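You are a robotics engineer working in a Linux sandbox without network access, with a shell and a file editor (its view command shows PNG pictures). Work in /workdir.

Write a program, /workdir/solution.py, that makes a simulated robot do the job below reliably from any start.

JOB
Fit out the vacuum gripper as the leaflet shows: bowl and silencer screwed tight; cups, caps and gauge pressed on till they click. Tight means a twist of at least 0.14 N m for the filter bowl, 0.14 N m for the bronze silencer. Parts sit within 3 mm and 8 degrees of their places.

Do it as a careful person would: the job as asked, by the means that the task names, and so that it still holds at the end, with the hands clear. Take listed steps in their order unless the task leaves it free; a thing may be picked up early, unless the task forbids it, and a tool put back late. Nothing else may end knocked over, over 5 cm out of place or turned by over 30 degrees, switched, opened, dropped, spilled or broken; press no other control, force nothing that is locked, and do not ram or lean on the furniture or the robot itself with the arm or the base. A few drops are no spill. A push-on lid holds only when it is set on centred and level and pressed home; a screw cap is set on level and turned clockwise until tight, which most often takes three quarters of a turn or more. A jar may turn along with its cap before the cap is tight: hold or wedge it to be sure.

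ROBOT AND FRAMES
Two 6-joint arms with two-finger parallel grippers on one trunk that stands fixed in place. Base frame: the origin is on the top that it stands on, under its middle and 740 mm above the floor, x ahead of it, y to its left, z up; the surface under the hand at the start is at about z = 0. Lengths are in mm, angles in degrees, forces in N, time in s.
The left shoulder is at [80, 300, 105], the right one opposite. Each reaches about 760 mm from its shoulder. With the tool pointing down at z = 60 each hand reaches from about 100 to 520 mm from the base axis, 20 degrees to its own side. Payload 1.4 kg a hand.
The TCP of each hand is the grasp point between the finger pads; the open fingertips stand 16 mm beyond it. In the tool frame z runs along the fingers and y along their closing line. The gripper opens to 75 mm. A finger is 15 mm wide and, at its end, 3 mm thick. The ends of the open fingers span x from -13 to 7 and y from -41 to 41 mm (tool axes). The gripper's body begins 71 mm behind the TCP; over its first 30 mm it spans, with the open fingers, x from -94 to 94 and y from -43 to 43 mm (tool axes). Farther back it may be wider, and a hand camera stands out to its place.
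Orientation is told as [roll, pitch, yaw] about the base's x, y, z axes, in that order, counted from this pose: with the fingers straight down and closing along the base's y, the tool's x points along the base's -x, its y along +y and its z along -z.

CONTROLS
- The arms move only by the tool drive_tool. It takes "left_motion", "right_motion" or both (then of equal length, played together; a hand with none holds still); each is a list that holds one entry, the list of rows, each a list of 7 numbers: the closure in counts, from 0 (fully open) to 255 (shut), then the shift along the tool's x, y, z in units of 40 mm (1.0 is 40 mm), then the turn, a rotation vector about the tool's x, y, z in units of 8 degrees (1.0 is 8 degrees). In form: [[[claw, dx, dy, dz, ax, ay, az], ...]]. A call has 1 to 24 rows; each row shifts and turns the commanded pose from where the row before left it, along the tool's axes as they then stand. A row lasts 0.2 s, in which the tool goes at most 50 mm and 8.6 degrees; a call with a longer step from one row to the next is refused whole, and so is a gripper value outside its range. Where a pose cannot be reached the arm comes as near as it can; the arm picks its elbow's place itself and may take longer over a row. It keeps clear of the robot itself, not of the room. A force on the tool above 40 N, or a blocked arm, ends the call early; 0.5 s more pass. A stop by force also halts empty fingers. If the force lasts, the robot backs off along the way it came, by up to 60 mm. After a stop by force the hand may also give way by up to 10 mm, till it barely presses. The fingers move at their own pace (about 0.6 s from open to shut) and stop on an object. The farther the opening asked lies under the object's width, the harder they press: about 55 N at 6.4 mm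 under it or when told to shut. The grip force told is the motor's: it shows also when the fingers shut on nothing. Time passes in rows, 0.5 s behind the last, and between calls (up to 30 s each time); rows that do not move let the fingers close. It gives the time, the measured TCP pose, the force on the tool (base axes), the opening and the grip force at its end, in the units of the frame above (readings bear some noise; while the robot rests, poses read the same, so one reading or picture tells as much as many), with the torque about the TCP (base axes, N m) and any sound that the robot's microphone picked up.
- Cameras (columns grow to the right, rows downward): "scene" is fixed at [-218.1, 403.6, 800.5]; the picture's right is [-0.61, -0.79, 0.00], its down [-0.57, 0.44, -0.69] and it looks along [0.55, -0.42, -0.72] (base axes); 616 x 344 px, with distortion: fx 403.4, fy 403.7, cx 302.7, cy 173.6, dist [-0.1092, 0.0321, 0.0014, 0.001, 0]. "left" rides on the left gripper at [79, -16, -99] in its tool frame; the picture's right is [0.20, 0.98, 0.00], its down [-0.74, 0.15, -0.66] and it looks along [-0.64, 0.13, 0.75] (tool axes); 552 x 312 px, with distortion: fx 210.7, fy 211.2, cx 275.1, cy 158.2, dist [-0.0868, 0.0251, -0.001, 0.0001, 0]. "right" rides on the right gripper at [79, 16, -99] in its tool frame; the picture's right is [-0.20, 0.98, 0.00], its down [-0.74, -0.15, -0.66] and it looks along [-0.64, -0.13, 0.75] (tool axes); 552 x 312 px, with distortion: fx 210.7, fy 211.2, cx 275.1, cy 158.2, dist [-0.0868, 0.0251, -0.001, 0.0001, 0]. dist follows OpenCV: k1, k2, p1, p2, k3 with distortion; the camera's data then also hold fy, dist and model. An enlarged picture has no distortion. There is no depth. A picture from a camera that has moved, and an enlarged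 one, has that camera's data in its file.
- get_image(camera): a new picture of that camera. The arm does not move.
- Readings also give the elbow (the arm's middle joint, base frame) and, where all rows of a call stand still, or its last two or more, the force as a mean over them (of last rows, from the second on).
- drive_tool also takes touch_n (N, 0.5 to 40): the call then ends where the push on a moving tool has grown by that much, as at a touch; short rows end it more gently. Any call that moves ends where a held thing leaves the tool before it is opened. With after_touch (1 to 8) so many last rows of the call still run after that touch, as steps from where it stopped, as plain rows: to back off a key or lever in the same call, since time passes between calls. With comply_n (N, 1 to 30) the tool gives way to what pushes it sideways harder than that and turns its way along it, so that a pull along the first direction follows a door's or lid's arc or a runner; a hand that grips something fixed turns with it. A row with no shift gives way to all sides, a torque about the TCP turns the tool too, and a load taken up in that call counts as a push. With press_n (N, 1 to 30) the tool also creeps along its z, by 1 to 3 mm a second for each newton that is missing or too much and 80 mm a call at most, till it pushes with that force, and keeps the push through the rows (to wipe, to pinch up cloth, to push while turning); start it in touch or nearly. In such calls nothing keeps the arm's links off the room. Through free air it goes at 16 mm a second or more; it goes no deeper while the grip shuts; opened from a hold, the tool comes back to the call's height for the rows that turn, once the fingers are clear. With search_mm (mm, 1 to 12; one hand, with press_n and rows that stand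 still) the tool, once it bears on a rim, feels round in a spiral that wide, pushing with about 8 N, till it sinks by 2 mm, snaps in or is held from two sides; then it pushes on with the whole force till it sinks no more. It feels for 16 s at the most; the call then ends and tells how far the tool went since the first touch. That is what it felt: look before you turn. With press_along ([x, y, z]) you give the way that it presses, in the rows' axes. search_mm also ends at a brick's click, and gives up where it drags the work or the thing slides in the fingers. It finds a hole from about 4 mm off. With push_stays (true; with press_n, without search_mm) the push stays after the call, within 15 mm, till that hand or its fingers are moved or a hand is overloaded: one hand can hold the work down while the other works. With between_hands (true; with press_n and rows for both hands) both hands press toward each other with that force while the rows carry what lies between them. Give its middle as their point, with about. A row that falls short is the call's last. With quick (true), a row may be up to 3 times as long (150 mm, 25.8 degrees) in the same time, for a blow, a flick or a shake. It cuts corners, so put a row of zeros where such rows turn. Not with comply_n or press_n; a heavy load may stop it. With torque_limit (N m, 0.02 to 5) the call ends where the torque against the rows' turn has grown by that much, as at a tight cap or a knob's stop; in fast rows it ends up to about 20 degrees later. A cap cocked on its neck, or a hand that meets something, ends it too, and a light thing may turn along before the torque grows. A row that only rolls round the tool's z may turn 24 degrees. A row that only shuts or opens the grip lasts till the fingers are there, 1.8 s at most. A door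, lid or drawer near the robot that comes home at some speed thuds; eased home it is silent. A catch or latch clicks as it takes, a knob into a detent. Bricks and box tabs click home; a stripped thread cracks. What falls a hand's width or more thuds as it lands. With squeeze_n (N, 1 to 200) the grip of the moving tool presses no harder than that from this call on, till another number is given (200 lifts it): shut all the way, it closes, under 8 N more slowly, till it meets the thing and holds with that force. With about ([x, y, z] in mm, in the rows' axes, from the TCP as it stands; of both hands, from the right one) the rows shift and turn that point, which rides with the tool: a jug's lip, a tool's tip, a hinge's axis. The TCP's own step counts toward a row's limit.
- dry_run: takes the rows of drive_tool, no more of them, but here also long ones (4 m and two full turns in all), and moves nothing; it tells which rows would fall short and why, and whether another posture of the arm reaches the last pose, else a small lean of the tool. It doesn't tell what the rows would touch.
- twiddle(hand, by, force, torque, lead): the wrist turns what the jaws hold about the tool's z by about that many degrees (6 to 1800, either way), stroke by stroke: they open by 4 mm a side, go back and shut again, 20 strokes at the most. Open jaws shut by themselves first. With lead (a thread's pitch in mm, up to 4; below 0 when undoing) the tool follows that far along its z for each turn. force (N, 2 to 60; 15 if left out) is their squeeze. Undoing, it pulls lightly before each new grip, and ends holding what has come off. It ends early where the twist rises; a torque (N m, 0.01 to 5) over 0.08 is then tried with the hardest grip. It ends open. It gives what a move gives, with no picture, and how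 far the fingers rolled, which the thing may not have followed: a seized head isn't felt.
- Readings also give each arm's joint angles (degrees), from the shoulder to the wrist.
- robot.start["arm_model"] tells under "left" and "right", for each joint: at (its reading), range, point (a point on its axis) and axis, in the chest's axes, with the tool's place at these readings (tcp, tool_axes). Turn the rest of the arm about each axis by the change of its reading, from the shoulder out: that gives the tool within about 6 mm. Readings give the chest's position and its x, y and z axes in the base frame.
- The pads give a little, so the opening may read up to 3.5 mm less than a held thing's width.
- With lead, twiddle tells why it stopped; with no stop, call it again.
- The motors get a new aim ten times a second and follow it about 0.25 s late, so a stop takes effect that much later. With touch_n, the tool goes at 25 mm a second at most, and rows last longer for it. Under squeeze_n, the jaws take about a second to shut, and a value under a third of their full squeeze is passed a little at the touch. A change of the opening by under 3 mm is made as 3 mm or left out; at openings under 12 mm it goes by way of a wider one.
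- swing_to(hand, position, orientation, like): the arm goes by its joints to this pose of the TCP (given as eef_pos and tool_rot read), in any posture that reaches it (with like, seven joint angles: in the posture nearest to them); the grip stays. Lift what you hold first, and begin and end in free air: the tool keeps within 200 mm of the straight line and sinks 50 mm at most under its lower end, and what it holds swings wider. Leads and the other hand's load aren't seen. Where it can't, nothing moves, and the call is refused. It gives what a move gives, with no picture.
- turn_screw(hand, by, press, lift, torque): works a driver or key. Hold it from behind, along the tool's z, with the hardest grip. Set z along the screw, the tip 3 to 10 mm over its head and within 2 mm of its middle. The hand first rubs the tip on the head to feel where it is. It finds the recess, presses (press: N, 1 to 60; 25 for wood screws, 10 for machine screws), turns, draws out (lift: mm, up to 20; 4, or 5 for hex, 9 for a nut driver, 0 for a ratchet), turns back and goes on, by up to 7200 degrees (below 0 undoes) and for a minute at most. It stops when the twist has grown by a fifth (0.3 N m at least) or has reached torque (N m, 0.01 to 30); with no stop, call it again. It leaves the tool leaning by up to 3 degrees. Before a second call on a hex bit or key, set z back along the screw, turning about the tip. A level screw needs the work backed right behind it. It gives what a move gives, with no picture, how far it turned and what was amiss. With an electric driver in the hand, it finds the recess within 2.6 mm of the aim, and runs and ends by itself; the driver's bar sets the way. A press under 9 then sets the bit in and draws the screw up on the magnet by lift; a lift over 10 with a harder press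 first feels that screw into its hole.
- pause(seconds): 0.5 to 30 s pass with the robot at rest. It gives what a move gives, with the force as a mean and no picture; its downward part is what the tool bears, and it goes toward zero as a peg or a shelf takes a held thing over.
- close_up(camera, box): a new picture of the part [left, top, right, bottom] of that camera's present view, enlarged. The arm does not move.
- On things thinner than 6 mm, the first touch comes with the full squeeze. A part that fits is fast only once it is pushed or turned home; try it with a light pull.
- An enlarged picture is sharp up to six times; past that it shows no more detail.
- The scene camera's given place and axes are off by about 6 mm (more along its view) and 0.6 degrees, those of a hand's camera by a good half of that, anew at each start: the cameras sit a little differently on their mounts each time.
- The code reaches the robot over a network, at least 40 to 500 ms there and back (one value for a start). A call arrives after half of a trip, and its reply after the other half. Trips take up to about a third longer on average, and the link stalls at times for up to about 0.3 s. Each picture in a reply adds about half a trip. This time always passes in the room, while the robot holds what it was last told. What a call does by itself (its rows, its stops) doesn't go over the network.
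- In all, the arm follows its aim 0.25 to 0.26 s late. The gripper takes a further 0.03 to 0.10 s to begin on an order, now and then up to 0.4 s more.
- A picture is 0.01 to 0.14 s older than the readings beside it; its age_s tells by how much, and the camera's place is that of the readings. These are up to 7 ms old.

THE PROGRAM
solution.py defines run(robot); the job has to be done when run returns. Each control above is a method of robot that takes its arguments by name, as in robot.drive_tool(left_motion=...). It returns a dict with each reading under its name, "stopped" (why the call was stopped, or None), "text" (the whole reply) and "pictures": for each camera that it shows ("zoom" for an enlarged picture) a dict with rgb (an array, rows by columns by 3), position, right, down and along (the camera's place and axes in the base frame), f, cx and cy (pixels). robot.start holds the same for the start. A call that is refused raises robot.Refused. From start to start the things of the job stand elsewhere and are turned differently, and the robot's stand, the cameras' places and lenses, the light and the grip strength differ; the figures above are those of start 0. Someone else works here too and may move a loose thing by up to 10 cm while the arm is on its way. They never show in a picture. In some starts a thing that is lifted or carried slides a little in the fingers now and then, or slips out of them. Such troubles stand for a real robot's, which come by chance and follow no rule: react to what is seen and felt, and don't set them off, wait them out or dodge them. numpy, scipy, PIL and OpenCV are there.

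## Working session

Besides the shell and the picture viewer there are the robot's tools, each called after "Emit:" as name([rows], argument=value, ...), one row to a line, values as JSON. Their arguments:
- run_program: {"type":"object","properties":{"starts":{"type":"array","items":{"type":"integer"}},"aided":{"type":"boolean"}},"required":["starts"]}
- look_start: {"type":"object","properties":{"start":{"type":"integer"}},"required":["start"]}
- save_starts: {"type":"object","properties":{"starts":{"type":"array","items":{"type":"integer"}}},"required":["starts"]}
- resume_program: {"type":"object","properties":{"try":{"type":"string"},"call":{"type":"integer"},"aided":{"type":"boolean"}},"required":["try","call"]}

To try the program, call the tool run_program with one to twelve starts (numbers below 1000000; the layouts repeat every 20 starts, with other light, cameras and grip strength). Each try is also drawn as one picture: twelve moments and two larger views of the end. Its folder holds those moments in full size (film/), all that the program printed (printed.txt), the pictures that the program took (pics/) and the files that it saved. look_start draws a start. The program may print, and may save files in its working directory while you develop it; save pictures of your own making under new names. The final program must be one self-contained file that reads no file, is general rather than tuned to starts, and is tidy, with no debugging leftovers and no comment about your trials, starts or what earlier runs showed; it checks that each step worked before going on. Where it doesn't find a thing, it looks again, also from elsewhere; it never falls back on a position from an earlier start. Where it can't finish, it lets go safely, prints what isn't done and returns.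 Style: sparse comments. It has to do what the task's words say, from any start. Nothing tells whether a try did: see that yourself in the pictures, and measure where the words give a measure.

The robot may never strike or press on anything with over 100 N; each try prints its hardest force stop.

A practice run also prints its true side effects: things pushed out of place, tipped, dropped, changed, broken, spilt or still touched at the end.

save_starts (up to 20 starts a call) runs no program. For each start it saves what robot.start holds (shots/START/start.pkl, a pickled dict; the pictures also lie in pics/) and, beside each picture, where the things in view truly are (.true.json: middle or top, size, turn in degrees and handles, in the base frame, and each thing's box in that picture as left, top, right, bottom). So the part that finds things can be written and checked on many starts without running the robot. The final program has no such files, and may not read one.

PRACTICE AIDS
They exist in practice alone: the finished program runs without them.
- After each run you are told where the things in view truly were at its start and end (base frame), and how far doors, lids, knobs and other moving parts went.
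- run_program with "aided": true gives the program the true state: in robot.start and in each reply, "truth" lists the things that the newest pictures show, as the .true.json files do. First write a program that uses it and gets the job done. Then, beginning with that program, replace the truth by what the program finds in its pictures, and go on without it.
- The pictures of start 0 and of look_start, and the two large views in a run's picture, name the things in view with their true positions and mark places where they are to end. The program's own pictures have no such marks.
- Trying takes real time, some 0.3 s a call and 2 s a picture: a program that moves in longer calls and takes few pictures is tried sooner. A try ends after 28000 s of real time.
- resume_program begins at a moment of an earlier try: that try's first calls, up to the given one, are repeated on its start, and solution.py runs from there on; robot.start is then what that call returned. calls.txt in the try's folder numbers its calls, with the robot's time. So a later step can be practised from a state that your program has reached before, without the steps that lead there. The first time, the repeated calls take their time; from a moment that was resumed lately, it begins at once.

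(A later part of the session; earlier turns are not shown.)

Emit:
run_program(starts=[60,62,64,65,66,67,68,69,70,71,72,73])

```text
start 60: the program ran to its end; ended at 1277 s after 938 calls; force stops 0; side effects: none; picture: runs/021_start60/film.png
truly, at the start (base frame, mm): spacer sleeve middle [210.0, 154.0, 13.0], turned 25.0 degrees; spacer sleeve middle [151.0, 68.0, 13.0], turned -26.0 degrees; spacer sleeve middle [426.0, 59.0, 13.0], turned 173.0 degrees; filter element middle [373.0, -561.0, 13.0], turned -111.0 degrees; ejector cartridge middle [244.0, -285.0, 22.0], turned -33.0 degrees; suction cup middle [286.0, 109.0, 18.0], turned 49.0 degrees; suction cup middle [66.0, 100.0, 18.0], turned 69.0 degrees; suction cup middle [192.0, -54.0, 18.0], turned -58.0 degrees; suction cup middle [519.0, 172.0, 18.0], turned 158.0 degrees; blanking cap middle [467.0, -115.0, 9.0], turned 136.0 degrees; blanking cap middle [191.0, -164.0, 9.0], turned 65.0 degrees; filter bowl middle [463.0, -222.0, 22.0], turned -84.0 degrees; bronze silencer middle [278.0, -481.0, 16.0], turned 42.0 degrees; vacuum gauge middle [394.0, -378.0, 38.0], turned -116.0 degrees; parts stand middle [405.0, -356.0, 17.0], turned -116.0 degrees; gripper leaflet middle [629.0, -166.0, 133.0], turned -89.0 degrees
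truly, at the end (base frame, mm): spacer sleeve middle [364.0, -155.0, 63.0], turned -15.0 degrees; spacer sleeve middle [364.0, -45.0, 63.0], turned -57.0 degrees; spacer sleeve middle [306.0, -155.0, 63.0], turned 151.0 degrees; spacer sleeve middle [306.0, -45.0, 63.0], turned 164.0 degrees; filter element middle [335.0, 19.0, 69.0], turned -21.0 degrees; suction cup middle [306.0, -45.0, 93.0], turned -3.0 degrees; suction cup middle [364.0, -155.0, 93.0], turned 97.0 degrees; suction cup middle [364.0, -45.0, 93.0], turned -88.0 degrees; suction cup middle [306.0, -155.0, 93.0], turned 127.0 degrees; blanking cap middle [306.0, -100.0, 59.0], turned 146.0 degrees; blanking cap middle [364.0, -100.0, 59.0], turned 82.0 degrees; filter bowl middle [335.0, 18.0, 68.0], turned 5.0 degrees; bronze silencer middle [363.0, -215.0, 69.0], turned -30.0 degrees; vacuum gauge middle [305.0, -215.0, 61.0], turned -176.0 degrees; parts stand middle [405.0, -356.0, 17.0], turned -116.0 degrees
done calls 938 t 1277.0 cpu 184

start 62: the program ran to its end; ended at 2957 s after 2029 calls; force stops 1, the hardest at 44 N; side effects: none; picture: runs/021_start62/film.png
truly, at the start (base frame, mm): spacer sleeve middle [301.0, 134.0, 13.0], turned 123.0 degrees; spacer sleeve middle [538.0, 31.0, 13.0], turned -123.0 degrees; spacer sleeve middle [487.0, 309.0, 13.0], turned 25.0 degrees; spacer sleeve middle [269.0, 292.0, 13.0], turned 92.0 degrees; filter element middle [209.0, 26.0, 13.0], turned 44.0 degrees; ejector cartridge middle [475.0, -61.0, 22.0], turned -177.0 degrees; suction cup middle [259.0, 207.0, 18.0], turned 176.0 degrees; suction cup middle [367.0, 151.0, 18.0], turned -77.0 degrees; suction cup middle [340.0, 224.0, 18.0], turned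 67.0 degrees; suction cup middle [517.0, 207.0, 18.0], turned 62.0 degrees; blanking cap middle [266.0, -48.0, 9.0], turned -111.0 degrees; blanking cap middle [106.0, -87.0, 9.0], turned -51.0 degrees; filter bowl middle [421.0, -395.0, 22.0], turned 80.0 degrees; vacuum gauge middle [305.0, -338.0, 38.0], turned -91.0 degrees; parts stand middle [306.0, -313.0, 17.0], turned -91.0 degrees; gripper leaflet middle [673.0, -12.0, 133.0], turned -90.0 degrees
truly, at the end (base frame, mm): spacer sleeve middle [414.0, -105.0, 63.0], turned 104.0 degrees; spacer sleeve middle [356.0, 5.0, 63.0], turned -128.0 degrees; spacer sleeve middle [414.0, 5.0, 63.0], turned -12.0 degrees; spacer sleeve middle [355.0, -105.0, 63.0], turned 75.0 degrees; filter element middle [385.0, 68.0, 69.0], turned 67.0 degrees; suction cup middle [223.0, 56.0, 15.0], turned -23.0 degrees; suction cup middle [414.0, 5.0, 93.0], turned -174.0 degrees; suction cup middle [249.0, -5.0, 15.0], turned -159.0 degrees; suction cup middle [414.0, -105.0, 93.0], turned -34.0 degrees; blanking cap middle [414.0, -50.0, 59.0], turned -129.0 degrees; blanking cap middle [356.0, -50.0, 59.0], turned -79.0 degrees; filter bowl middle [385.0, 68.0, 68.0], turned -137.0 degrees; bronze silencer middle [413.0, -165.0, 69.0], turned -6.0 degrees; vacuum gauge middle [355.0, -165.0, 61.0], turned 2.0 degrees; parts stand middle [305.0, -313.0, 17.0], turned -91.0 degrees; gripper leaflet middle [673.0, -12.0, 133.0], turned -90.0 degrees
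Trouble('gave up on the cup') calls 2029 t 2956.9 cpu 546

start 64: the program ran to its end; ended at 1571 s after 1194 calls; force stops 0; side effects: none; picture: runs/021_start64/film.png
truly, at the start (base frame, mm): spacer sleeve middle [267.0, -2.0, 13.0], turned -179.0 degrees; spacer sleeve middle [379.0, 130.0, 13.0], turned 175.0 degrees; spacer sleeve middle [343.0, 248.0, 13.0], turned 66.0 degrees; spacer sleeve middle [216.0, 78.0, 13.0], turned 47.0 degrees; filter element middle [211.0, -228.0, 13.0], turned -3.0 degrees; ejector cartridge middle [485.0, -155.0, 22.0], turned 76.0 degrees; suction cup middle [286.0, 48.0, 18.0], turned -110.0 degrees; suction cup middle [219.0, -11.0, 18.0], turned -5.0 degrees; suction cup middle [451.0, 153.0, 18.0], turned 55.0 degrees; suction cup middle [495.0, -10.0, 18.0], turned -157.0 degrees; blanking cap middle [301.0, -45.0, 9.0], turned -138.0 degrees; filter bowl middle [273.0, -99.0, 22.0], turned -175.0 degrees; bronze silencer middle [235.0, -375.0, 16.0], turned 179.0 degrees; vacuum gauge middle [344.0, -388.0, 38.0], turned -121.0 degrees; parts stand middle [356.0, -366.0, 17.0], turned -121.0 degrees; gripper leaflet middle [657.0, -79.0, 133.0], turned -93.0 degrees
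truly, at the end (base frame, mm): spacer sleeve middle [414.0, -155.0, 63.0], turned 162.0 degrees; spacer sleeve middle [356.0, -155.0, 63.0], turned 144.0 degrees; spacer sleeve middle [357.0, -45.0, 63.0], turned 26.0 degrees; spacer sleeve middle [414.0, -45.0, 63.0], turned 17.0 degrees; filter element middle [386.0, 18.0, 69.0], turned 57.0 degrees; suction cup middle [414.0, -155.0, 93.0], turned 165.0 degrees; suction cup middle [414.0, -45.0, 93.0], turned -37.0 degrees; suction cup middle [356.0, -155.0, 93.0], turned 150.0 degrees; suction cup middle [356.0, -45.0, 93.0], turned 171.0 degrees; blanking cap middle [414.0, -100.0, 59.0], turned -8.0 degrees; blanking cap middle [356.0, -100.0, 59.0], turned 39.0 degrees; filter bowl middle [385.0, 18.0, 68.0], turned -117.0 degrees; bronze silencer middle [413.0, -215.0, 69.0], turned -7.0 degrees; vacuum gauge middle [355.0, -215.0, 61.0], turned 178.0 degrees; parts stand middle [356.0, -366.0, 17.0], turned -121.0 degrees
done calls 1194 t 1571.4 cpu 242

start 65: the program ran to its end; ended at 1757 s after 1218 calls; force stops 1, the hardest at 46 N; side effects: none; picture: runs/021_start65/film.png
truly, at the start (base frame, mm): spacer sleeve middle [256.0, 188.0, 13.0], turned 66.0 degrees; spacer sleeve middle [165.0, 193.0, 13.0], turned 135.0 degrees; spacer sleeve middle [481.0, -21.0, 13.0], turned 159.0 degrees; spacer sleeve middle [264.0, 296.0, 13.0], turned -62.0 degrees; filter element middle [128.0, -200.0, 13.0], turned -167.0 degrees; ejector cartridge middle [403.0, -367.0, 22.0], turned 170.0 degrees; suction cup middle [196.0, -28.0, 18.0], turned 124.0 degrees; suction cup middle [317.0, 181.0, 18.0], turned -138.0 degrees; suction cup middle [439.0, 360.0, 18.0],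 turned 140.0 degrees; suction cup middle [492.0, 141.0, 18.0], turned -140.0 degrees; blanking cap middle [429.0, -459.0, 9.0], turned 15.0 degrees; blanking cap middle [308.0, -148.0, 9.0], turned 23.0 degrees; filter bowl middle [342.0, -211.0, 22.0], turned 87.0 degrees; bronze silencer middle [271.0, -272.0, 16.0], turned 117.0 degrees; vacuum gauge middle [442.0, -293.0, 38.0], turned -103.0 degrees; parts stand middle [447.0, -269.0, 17.0], turned -103.0 degrees
truly, at the end (base frame, mm): spacer sleeve middle [414.0, 55.0, 63.0], turned 55.0 degrees; spacer sleeve middle [414.0, -55.0, 63.0], turned 135.0 degrees; spacer sleeve middle [356.0, -55.0, 63.0], turned 179.0 degrees; spacer sleeve middle [356.0, 55.0, 63.0], turned -111.0 degrees; filter element middle [385.0, 118.0, 69.0], turned -33.0 degrees; suction cup middle [414.0, 55.0, 93.0], turned 164.0 degrees; suction cup middle [414.0, -55.0, 93.0], turned -167.0 degrees; suction cup middle [356.0, -55.0, 93.0], turned -13.0 degrees; suction cup middle [356.0, 55.0, 93.0], turned -123.0 degrees; blanking cap middle [414.0, 0.0, 59.0], turned 73.0 degrees; blanking cap middle [356.0, 0.0, 59.0], turned 51.0 degrees; filter bowl middle [385.0, 118.0, 68.0], turned -136.0 degrees; bronze silencer middle [413.0, -115.0, 69.0], turned 3.0 degrees; vacuum gauge middle [355.0, -115.0, 61.0], turned 177.0 degrees; parts stand middle [447.0, -269.0, 17.0], turned -103.0 degrees
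done calls 1218 t 1756.8 cpu 251

start 66: the program ran to its end; ended at 3236 s after 2643 calls; force stops 0; side effects: none; picture: runs/021_start66/film.png
truly, at the start (base frame, mm): spacer sleeve middle [193.0, 179.0, 13.0], turned -65.0 degrees; spacer sleeve middle [473.0, 114.0, 13.0], turned -70.0 degrees; spacer sleeve middle [492.0, -174.0, 13.0], turned -164.0 degrees; spacer sleeve middle [503.0, 166.0, 13.0], turned -31.0 degrees; filter element middle [130.0, -421.0, 13.0], turned -28.0 degrees; suction cup middle [226.0, -41.0, 18.0], turned 41.0 degrees; suction cup middle [483.0, 19.0, 18.0], turned -72.0 degrees; suction cup middle [399.0, 126.0, 18.0], turned -10.0 degrees; suction cup middle [225.0, 90.0, 18.0], turned 57.0 degrees; blanking cap middle [196.0, -197.0, 9.0], turned 134.0 degrees; blanking cap middle [257.0, -402.0, 9.0], turned 175.0 degrees; filter bowl middle [475.0, -239.0, 22.0], turned 124.0 degrees; bronze silencer middle [508.0, -332.0, 16.0], turned 67.0 degrees; vacuum gauge middle [423.0, -378.0, 38.0], turned -91.0 degrees; parts stand middle [424.0, -353.0, 17.0], turned -91.0 degrees; gripper leaflet middle [665.0, -209.0, 133.0], turned -92.0 degrees
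truly, at the end (base frame, mm): spacer sleeve middle [356.0, -45.0, 63.0], turned -100.0 degrees; spacer sleeve middle [414.0, -155.0, 63.0], turned -123.0 degrees; spacer sleeve middle [356.0, -155.0, 63.0], turned -78.0 degrees; filter element middle [385.0, 19.0, 69.0], turned 23.0 degrees; suction cup middle [414.0, -45.0, 93.0], turned -100.0 degrees; suction cup middle [216.0, -64.0, 15.0], turned 77.0 degrees; suction cup middle [163.0, 20.0, 18.0], turned -110.0 degrees; blanking cap middle [414.0, -100.0, 59.0], turned 97.0 degrees; blanking cap middle [356.0, -100.0, 59.0], turned -134.0 degrees; filter bowl middle [385.0, 18.0, 68.0], turned -124.0 degrees; bronze silencer middle [413.0, -215.0, 69.0], turned 0.0 degrees; vacuum gauge middle [355.0, -215.0, 61.0], turned -118.0 degrees; parts stand middle [424.0, -353.0, 17.0], turned -91.0 degrees
Trouble('gave up on the cup') calls 2643 t 3235.8 cpu 535

start 67: the program ran to its end; ended at 1695 s after 1300 calls; force stops 0; side effects: none; picture: runs/021_start67/film.png
truly, at the start (base frame, mm): spacer sleeve middle [288.0, -116.0, 13.0], turned 127.0 degrees; spacer sleeve middle [491.0, 145.0, 13.0], turned 138.0 degrees; spacer sleeve middle [200.0, 4.0, 13.0], turned -5.0 degrees; spacer sleeve middle [515.0, 28.0, 13.0], turned -67.0 degrees; filter element middle [511.0, -58.0, 13.0], turned -18.0 degrees; ejector cartridge middle [487.0, -249.0, 22.0], turned -62.0 degrees; suction cup middle [464.0, 216.0, 18.0], turned 6.0 degrees; suction cup middle [290.0, 279.0, 18.0], turned 12.0 degrees; suction cup middle [191.0, 75.0, 18.0], turned 103.0 degrees; suction cup middle [336.0, 184.0, 18.0], turned 47.0 degrees; blanking cap middle [201.0, -247.0, 9.0], turned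 151.0 degrees; blanking cap middle [196.0, -83.0, 9.0], turned -137.0 degrees; filter bowl middle [349.0, -190.0, 22.0], turned -127.0 degrees; bronze silencer middle [437.0, -351.0, 16.0], turned -3.0 degrees; vacuum gauge middle [518.0, -173.0, 38.0], turned -65.0 degrees; parts stand middle [508.0, -151.0, 17.0], turned -65.0 degrees
truly, at the end (base frame, mm): spacer sleeve middle [356.0, 55.0, 63.0], turned 127.0 degrees; spacer sleeve middle [413.0, 55.0, 63.0], turned 26.0 degrees; spacer sleeve middle [356.0, -55.0, 63.0], turned -74.0 degrees; filter element middle [385.0, 118.0, 69.0], turned 0.0 degrees; suction cup middle [356.0, -55.0, 93.0], turned -107.0 degrees; suction cup middle [356.0, 55.0, 93.0], turned -49.0 degrees; suction cup middle [414.0, 55.0, 93.0], turned 121.0 degrees; suction cup middle [414.0, -55.0, 93.0], turned 75.0 degrees; blanking cap middle [356.0, 0.0, 59.0], turned -131.0 degrees; blanking cap middle [414.0, 0.0, 59.0], turned -48.0 degrees; filter bowl middle [385.0, 118.0, 68.0], turned 92.0 degrees; bronze silencer middle [413.0, -115.0, 69.0], turned -102.0 degrees; vacuum gauge middle [355.0, -115.0, 61.0], turned -85.0 degrees
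done calls 1300 t 1695.1 cpu 263

start 68: the program ran to its end; ended at 1955 s after 1270 calls; force stops 0; side effects: none; picture: runs/021_start68/film.png
truly, at the start (base frame, mm): spacer sleeve middle [462.0, 116.0, 13.0], turned 148.0 degrees; spacer sleeve middle [297.0, 151.0, 13.0], turned 84.0 degrees; spacer sleeve middle [512.0, -12.0, 13.0], turned 75.0 degrees; spacer sleeve middle [169.0, 138.0, 13.0], turned 66.0 degrees; filter element middle [509.0, -99.0, 13.0], turned -101.0 degrees; ejector cartridge middle [168.0, -427.0, 22.0], turned -143.0 degrees; suction cup middle [445.0, 220.0, 18.0], turned 170.0 degrees; suction cup middle [353.0, 70.0, 18.0], turned -99.0 degrees; suction cup middle [283.0, -117.0, 18.0], turned 22.0 degrees; suction cup middle [210.0, -113.0, 18.0], turned 176.0 degrees; blanking cap middle [474.0, -156.0, 9.0], turned 63.0 degrees; blanking cap middle [327.0, -309.0, 9.0], turned 11.0 degrees; filter bowl middle [407.0, -315.0, 22.0], turned -179.0 degrees; bronze silencer middle [510.0, -369.0, 16.0], turned 63.0 degrees; vacuum gauge middle [497.0, -283.0, 38.0], turned -106.0 degrees; parts stand middle [504.0, -259.0, 17.0], turned -106.0 degrees
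truly, at the end (base frame, mm): spacer sleeve middle [356.0, -45.0, 63.0], turned 118.0 degrees; spacer sleeve middle [414.0, -155.0, 63.0], turned 43.0 degrees; spacer sleeve middle [356.0, -155.0, 63.0], turned 65.0 degrees; spacer sleeve middle [414.0, -45.0, 63.0], turned 27.0 degrees; filter element middle [385.0, 18.0, 69.0], turned -119.0 degrees; suction cup middle [356.0, -45.0, 93.0], turned 151.0 degrees; suction cup middle [414.0, -155.0, 93.0], turned -168.0 degrees; suction cup middle [356.0, -155.0, 93.0], turned -160.0 degrees; suction cup middle [414.0, -45.0, 93.0], turned 163.0 degrees; blanking cap middle [356.0, -100.0, 59.0], turned 62.0 degrees; blanking cap middle [414.0, -100.0, 59.0], turned 47.0 degrees; filter bowl middle [385.0, 18.0, 68.0], turned -88.0 degrees; bronze silencer middle [413.0, -215.0, 69.0], turned -70.0 degrees; vacuum gauge middle [355.0, -215.0, 61.0], turned -135.0 degrees; parts stand middle [504.0, -259.0, 17.0], turned -106.0 degrees
done calls 1270 t 1955.2 cpu 248

start 69: the program ran to its end; ended at 1771 s after 1355 calls; force stops 0; side effects: none; picture: runs/021_start69/film.png
truly, at the start (base frame, mm): spacer sleeve middle [215.0, -115.0, 13.0], turned -49.0 degrees; spacer sleeve middle [392.0, 159.0, 13.0], turned 129.0 degrees; spacer sleeve middle [230.0, -35.0, 13.0], turned -159.0 degrees; spacer sleeve middle [278.0, -119.0, 13.0], turned -121.0 degrees; filter element middle [393.0, -341.0, 13.0], turned -161.0 degrees; ejector cartridge middle [338.0, -339.0, 22.0], turned -172.0 degrees; suction cup middle [322.0, 156.0, 18.0], turned -124.0 degrees; suction cup middle [490.0, 332.0, 18.0], turned 23.0 degrees; suction cup middle [523.0, -26.0, 18.0], turned 65.0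 degrees; suction cup middle [375.0, 330.0, 18.0], turned -106.0 degrees; blanking cap middle [509.0, -339.0, 9.0], turned 103.0 degrees; filter bowl middle [370.0, -234.0, 22.0], turned -119.0 degrees; bronze silencer middle [348.0, -408.0, 16.0], turned -20.0 degrees; vacuum gauge middle [477.0, -247.0, 38.0], turned -99.0 degrees; parts stand middle [480.0, -223.0, 17.0], turned -99.0 degrees; gripper leaflet middle [670.0, -175.0, 133.0], turned -89.0 degrees
truly, at the end (base frame, mm): spacer sleeve middle [414.0, -105.0, 63.0], turned -66.0 degrees; spacer sleeve middle [414.0, 5.0, 63.0], turned 115.0 degrees; spacer sleeve middle [356.0, 5.0, 63.0], turned -146.0 degrees; spacer sleeve middle [356.0, -105.0, 63.0], turned -159.0 degrees; filter element middle [385.0, 69.0, 69.0], turned -101.0 degrees; suction cup middle [356.0, 5.0, 93.0], turned -94.0 degrees; suction cup middle [414.0, 5.0, 93.0], turned -26.0 degrees; suction cup middle [356.0, -105.0, 93.0], turned 19.0 degrees; suction cup middle [414.0, -105.0, 93.0], turned -117.0 degrees; blanking cap middle [414.0, -50.0, 59.0], turned 158.0 degrees; blanking cap middle [356.0, -50.0, 59.0], turned 146.0 degrees; filter bowl middle [385.0, 68.0, 68.0], turned 123.0 degrees; bronze silencer middle [413.0, -165.0, 69.0], turned -9.0 degrees; vacuum gauge middle [355.0, -165.0, 61.0], turned -156.0 degrees; parts stand middle [480.0, -223.0, 17.0], turned -99.0 degrees
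done calls 1355 t 1771.2 cpu 276

start 70: the program ran to its end; ended at 1247 s after 812 calls; force stops 0; side effects: none; picture: runs/021_start70/film.png
truly, at the start (base frame, mm): spacer sleeve middle [62.0, 138.0, 13.0], turned 29.0 degrees; spacer sleeve middle [563.0, 376.0, 13.0], turned 22.0 degrees; spacer sleeve middle [477.0, 179.0, 13.0], turned -112.0 degrees; spacer sleeve middle [305.0, 490.0, 13.0], turned 46.0 degrees; filter element middle [436.0, -69.0, 13.0], turned 131.0 degrees; ejector cartridge middle [442.0, 28.0, 22.0], turned 2.0 degrees; suction cup middle [473.0, 272.0, 18.0], turned 174.0 degrees; suction cup middle [150.0, 180.0, 18.0], turned -180.0 degrees; suction cup middle [262.0, 211.0, 18.0], turned 163.0 degrees; suction cup middle [228.0, 327.0, 18.0], turned 180.0 degrees; blanking cap middle [259.0, -258.0, 9.0], turned 178.0 degrees; blanking cap middle [481.0, 66.0, 9.0], turned 69.0 degrees; filter bowl middle [402.0, -346.0, 22.0], turned -2.0 degrees; bronze silencer middle [316.0, -267.0, 16.0], turned 162.0 degrees; vacuum gauge middle [418.0, -189.0, 38.0], turned -89.0 degrees; parts stand middle [418.0, -164.0, 17.0], turned -89.0 degrees
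truly, at the end (base frame, mm): spacer sleeve middle [364.0, -5.0, 63.0], turned 12.0 degrees; spacer sleeve middle [306.0, -4.0, 63.0], turned -31.0 degrees; spacer sleeve middle [306.0, 105.0, 63.0], turned -67.0 degrees; spacer sleeve middle [364.0, 105.0, 63.0], turned -22.0 degrees; ejector cartridge middle [363.0, -65.0, 50.0], turned -25.0 degrees; suction cup middle [364.0, -5.0, 93.0], turned 137.0 degrees; suction cup middle [306.0, 105.0, 93.0], turned -178.0 degrees; suction cup middle [306.0, -5.0, 93.0], turned -147.0 degrees; suction cup middle [364.0, 105.0, 93.0], turned -178.0 degrees; blanking cap middle [306.0, 50.0, 59.0], turned -121.0 degrees; blanking cap middle [364.0, 50.0, 59.0], turned 112.0 degrees; filter bowl middle [335.0, 168.0, 68.0], turned -130.0 degrees; bronze silencer middle [363.0, -65.0, 69.0], turned -101.0 degrees; vacuum gauge middle [305.0, -65.0, 61.0], turned -156.0 degrees; parts stand middle [418.0, -164.0, 17.0], turned -89.0 degrees
done calls 812 t 1247.3 cpu 174

start 71: the program ran to its end; ended at 2023 s after 1458 calls; force stops 0; side effects: none; picture: runs/021_start71/film.png
truly, at the start (base frame, mm): spacer sleeve middle [217.0, 35.0, 13.0], turned 154.0 degrees; spacer sleeve middle [505.0, 348.0, 13.0], turned 35.0 degrees; spacer sleeve middle [358.0, 278.0, 13.0], turned 25.0 degrees; spacer sleeve middle [488.0, 279.0, 13.0], turned 0.0 degrees; filter element middle [304.0, 165.0, 13.0], turned 141.0 degrees; ejector cartridge middle [256.0, 138.0, 22.0], turned -26.0 degrees; suction cup middle [515.0, 482.0, 18.0], turned 164.0 degrees; suction cup middle [177.0, 231.0, 18.0], turned -147.0 degrees; suction cup middle [267.0, 246.0, 18.0], turned 129.0 degrees; suction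 cup middle [506.0, 115.0, 18.0], turned 63.0 degrees; blanking cap middle [492.0, 63.0, 9.0], turned -114.0 degrees; blanking cap middle [481.0, -269.0, 9.0], turned 5.0 degrees; filter bowl middle [136.0, -214.0, 22.0], turned -21.0 degrees; bronze silencer middle [339.0, -270.0, 16.0], turned -99.0 degrees; vacuum gauge middle [355.0, -154.0, 38.0], turned -99.0 degrees; parts stand middle [359.0, -130.0, 17.0], turned -99.0 degrees
truly, at the end (base frame, mm): spacer sleeve middle [414.0, 155.0, 63.0], turned -180.0 degrees; spacer sleeve middle [356.0, 154.0, 63.0], turned 6.0 degrees; spacer sleeve middle [356.0, 45.0, 63.0], turned -104.0 degrees; spacer sleeve middle [414.0, 45.0, 63.0], turned -15.0 degrees; filter element middle [385.0, 218.0, 69.0], turned 131.0 degrees; suction cup middle [356.0, 45.0, 93.0], turned 124.0 degrees; suction cup middle [356.0, 155.0, 93.0], turned 141.0 degrees; suction cup middle [414.0, 155.0, 93.0], turned 106.0 degrees; suction cup middle [414.0, 45.0, 93.0], turned 92.0 degrees; blanking cap middle [414.0, 100.0, 59.0], turned -124.0 degrees; blanking cap middle [356.0, 100.0, 59.0], turned 44.0 degrees; filter bowl middle [385.0, 218.0, 68.0], turned -140.0 degrees; bronze silencer middle [413.0, -15.0, 69.0], turned -123.0 degrees; vacuum gauge middle [355.0, -15.0, 61.0], turned -148.0 degrees; parts stand middle [358.0, -130.0, 17.0], turned -100.0 degrees
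done calls 1458 t 2023.1 cpu 294

start 72: the program ran to its end; ended at 367 s after 288 calls; force stops 0; side effects: none; picture: runs/021_start72/film.png
truly, at the start (base frame, mm): spacer sleeve middle [514.0, -161.0, 13.0], turned -135.0 degrees; spacer sleeve middle [260.0, 10.0, 13.0], turned 177.0 degrees; spacer sleeve middle [344.0, 252.0, 13.0], turned -127.0 degrees; spacer sleeve middle [320.0, 114.0, 13.0], turned 25.0 degrees; filter element middle [441.0, -502.0, 13.0], turned 174.0 degrees; ejector cartridge middle [231.0, -39.0, 22.0], turned -153.0 degrees; suction cup middle [532.0, 141.0, 18.0], turned 93.0 degrees; suction cup middle [181.0, 28.0, 18.0], turned -94.0 degrees; suction cup middle [241.0, 75.0, 18.0], turned -23.0 degrees; suction cup middle [276.0, 195.0, 18.0], turned -55.0 degrees; filter bowl middle [501.0, -285.0, 22.0], turned -30.0 degrees; bronze silencer middle [509.0, -427.0, 16.0], turned -103.0 degrees; vacuum gauge middle [405.0, -346.0, 38.0], turned -74.0 degrees; parts stand middle [398.0, -322.0, 17.0], turned -74.0 degrees; gripper leaflet middle [675.0, -158.0, 133.0], turned -90.0 degrees
truly, at the end (base frame, mm): spacer sleeve middle [514.0, -161.0, 13.0], turned -135.0 degrees; spacer sleeve middle [260.0, 10.0, 13.0], turned 177.0 degrees; spacer sleeve middle [344.0, 252.0, 13.0], turned -127.0 degrees; spacer sleeve middle [320.0, 114.0, 13.0], turned 25.0 degrees; filter element middle [441.0, -502.0, 13.0], turned 174.0 degrees; ejector cartridge middle [231.0, -39.0, 22.0], turned -153.0 degrees; suction cup middle [532.0, 141.0, 18.0], turned 93.0 degrees; suction cup middle [181.0, 28.0, 18.0], turned -94.0 degrees; suction cup middle [241.0, 75.0, 18.0], turned -23.0 degrees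; suction cup middle [276.0, 195.0, 18.0], turned -55.0 degrees; blanking cap middle [414.0, -100.0, 59.0], turned 14.0 degrees; blanking cap middle [144.0, -346.0, 9.0], turned -26.0 degrees; filter bowl middle [501.0, -285.0, 22.0], turned -30.0 degrees; bronze silencer middle [509.0, -427.0, 16.0], turned -103.0 degrees; vacuum gauge middle [405.0, -346.0, 38.0], turned -74.0 degrees; parts stand middle [398.0, -322.0, 17.0], turned -74.0 degrees
Trouble('gave up on the cap') calls 288 t 367.4 cpu 67

start 73: the program ran to its end; ended at 1276 s after 837 calls; force stops 0; side effects: none; picture: runs/021_start73/film.png
truly, at the start (base frame, mm): spacer sleeve middle [538.0, -36.0, 13.0], turned 36.0 degrees; spacer sleeve middle [304.0, 96.0, 13.0], turned -52.0 degrees; spacer sleeve middle [228.0, 21.0, 13.0], turned 127.0 degrees; spacer sleeve middle [473.0, 90.0, 13.0], turned -97.0 degrees; filter element middle [333.0, -575.0, 13.0], turned 68.0 degrees; suction cup middle [325.0, 205.0, 18.0], turned -28.0 degrees; suction cup middle [371.0, 312.0, 18.0], turned -38.0 degrees; suction cup middle [266.0, -246.0, 18.0], turned -71.0 degrees; suction cup middle [161.0, 199.0, 18.0], turned 54.0 degrees; blanking cap middle [555.0, -357.0, 9.0], turned 14.0 degrees; blanking cap middle [129.0, -149.0, 9.0], turned 163.0 degrees; filter bowl middle [453.0, -317.0, 22.0], turned 68.0 degrees; bronze silencer middle [446.0, -420.0, 16.0], turned 96.0 degrees; vacuum gauge middle [312.0, -362.0, 38.0], turned -111.0 degrees; parts stand middle [321.0, -338.0, 17.0], turned -111.0 degrees; gripper leaflet middle [680.0, -125.0, 133.0], turned -89.0 degrees
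truly, at the end (base frame, mm): spacer sleeve middle [356.0, -155.0, 63.0], turned 5.0 degrees; spacer sleeve middle [414.0, -155.0, 63.0], turned -90.0 degrees; spacer sleeve middle [414.0, -45.0, 63.0], turned 101.0 degrees; spacer sleeve middle [355.0, -45.0, 63.0], turned -122.0 degrees; filter element middle [385.0, 18.0, 69.0], turned 151.0 degrees; suction cup middle [356.0, -45.0, 93.0], turned -36.0 degrees; suction cup middle [414.0, -45.0, 93.0], turned -104.0 degrees; suction cup middle [414.0, -155.0, 93.0], turned 14.0 degrees; suction cup middle [356.0, -155.0, 93.0], turned 36.0 degrees; blanking cap middle [356.0, -100.0, 59.0], turned 47.0 degrees; blanking cap middle [414.0, -100.0, 59.0], turned 164.0 degrees; filter bowl middle [385.0, 18.0, 68.0], turned -169.0 degrees; bronze silencer middle [413.0, -215.0, 69.0], turned -90.0 degrees; vacuum gauge middle [355.0, -215.0, 61.0], turned -158.0 degrees; parts stand middle [321.0, -338.0, 17.0], turned -111.0 degrees
done calls 837 t 1275.5 cpu 170
```

```bash
cd /workdir; ls; ls runs | tail -20; wc -l src/* dev/head.py; cat mk.sh
```

```text
__pycache__
dev
mk.sh
pics
runs
shots
solution.py
src
start0
018_start37
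018_start38
019_start43
019_start58
019_start59
020_start41
020_start43
020_start59
021_start60
021_start62
021_start64
021_start65
021_start66
021_start67
021_start68
021_start69
021_start70
021_start71
021_start72
021_start73
   87 src/a_geom.py
  165 src/b_shapes.py
  206 src/c_vision.py
  141 src/c_zfind.py
  348 src/d_arm.py
  108 src/e_plan.py
  506 src/f_job.py
   57 dev/head.py
 1618 total
#!/bin/bash
cd /workdir; cat src/[a-z]_*.py dev/head.py dev/$1.py > solution.py; python3 -m py_compile solution.py && echo built
```

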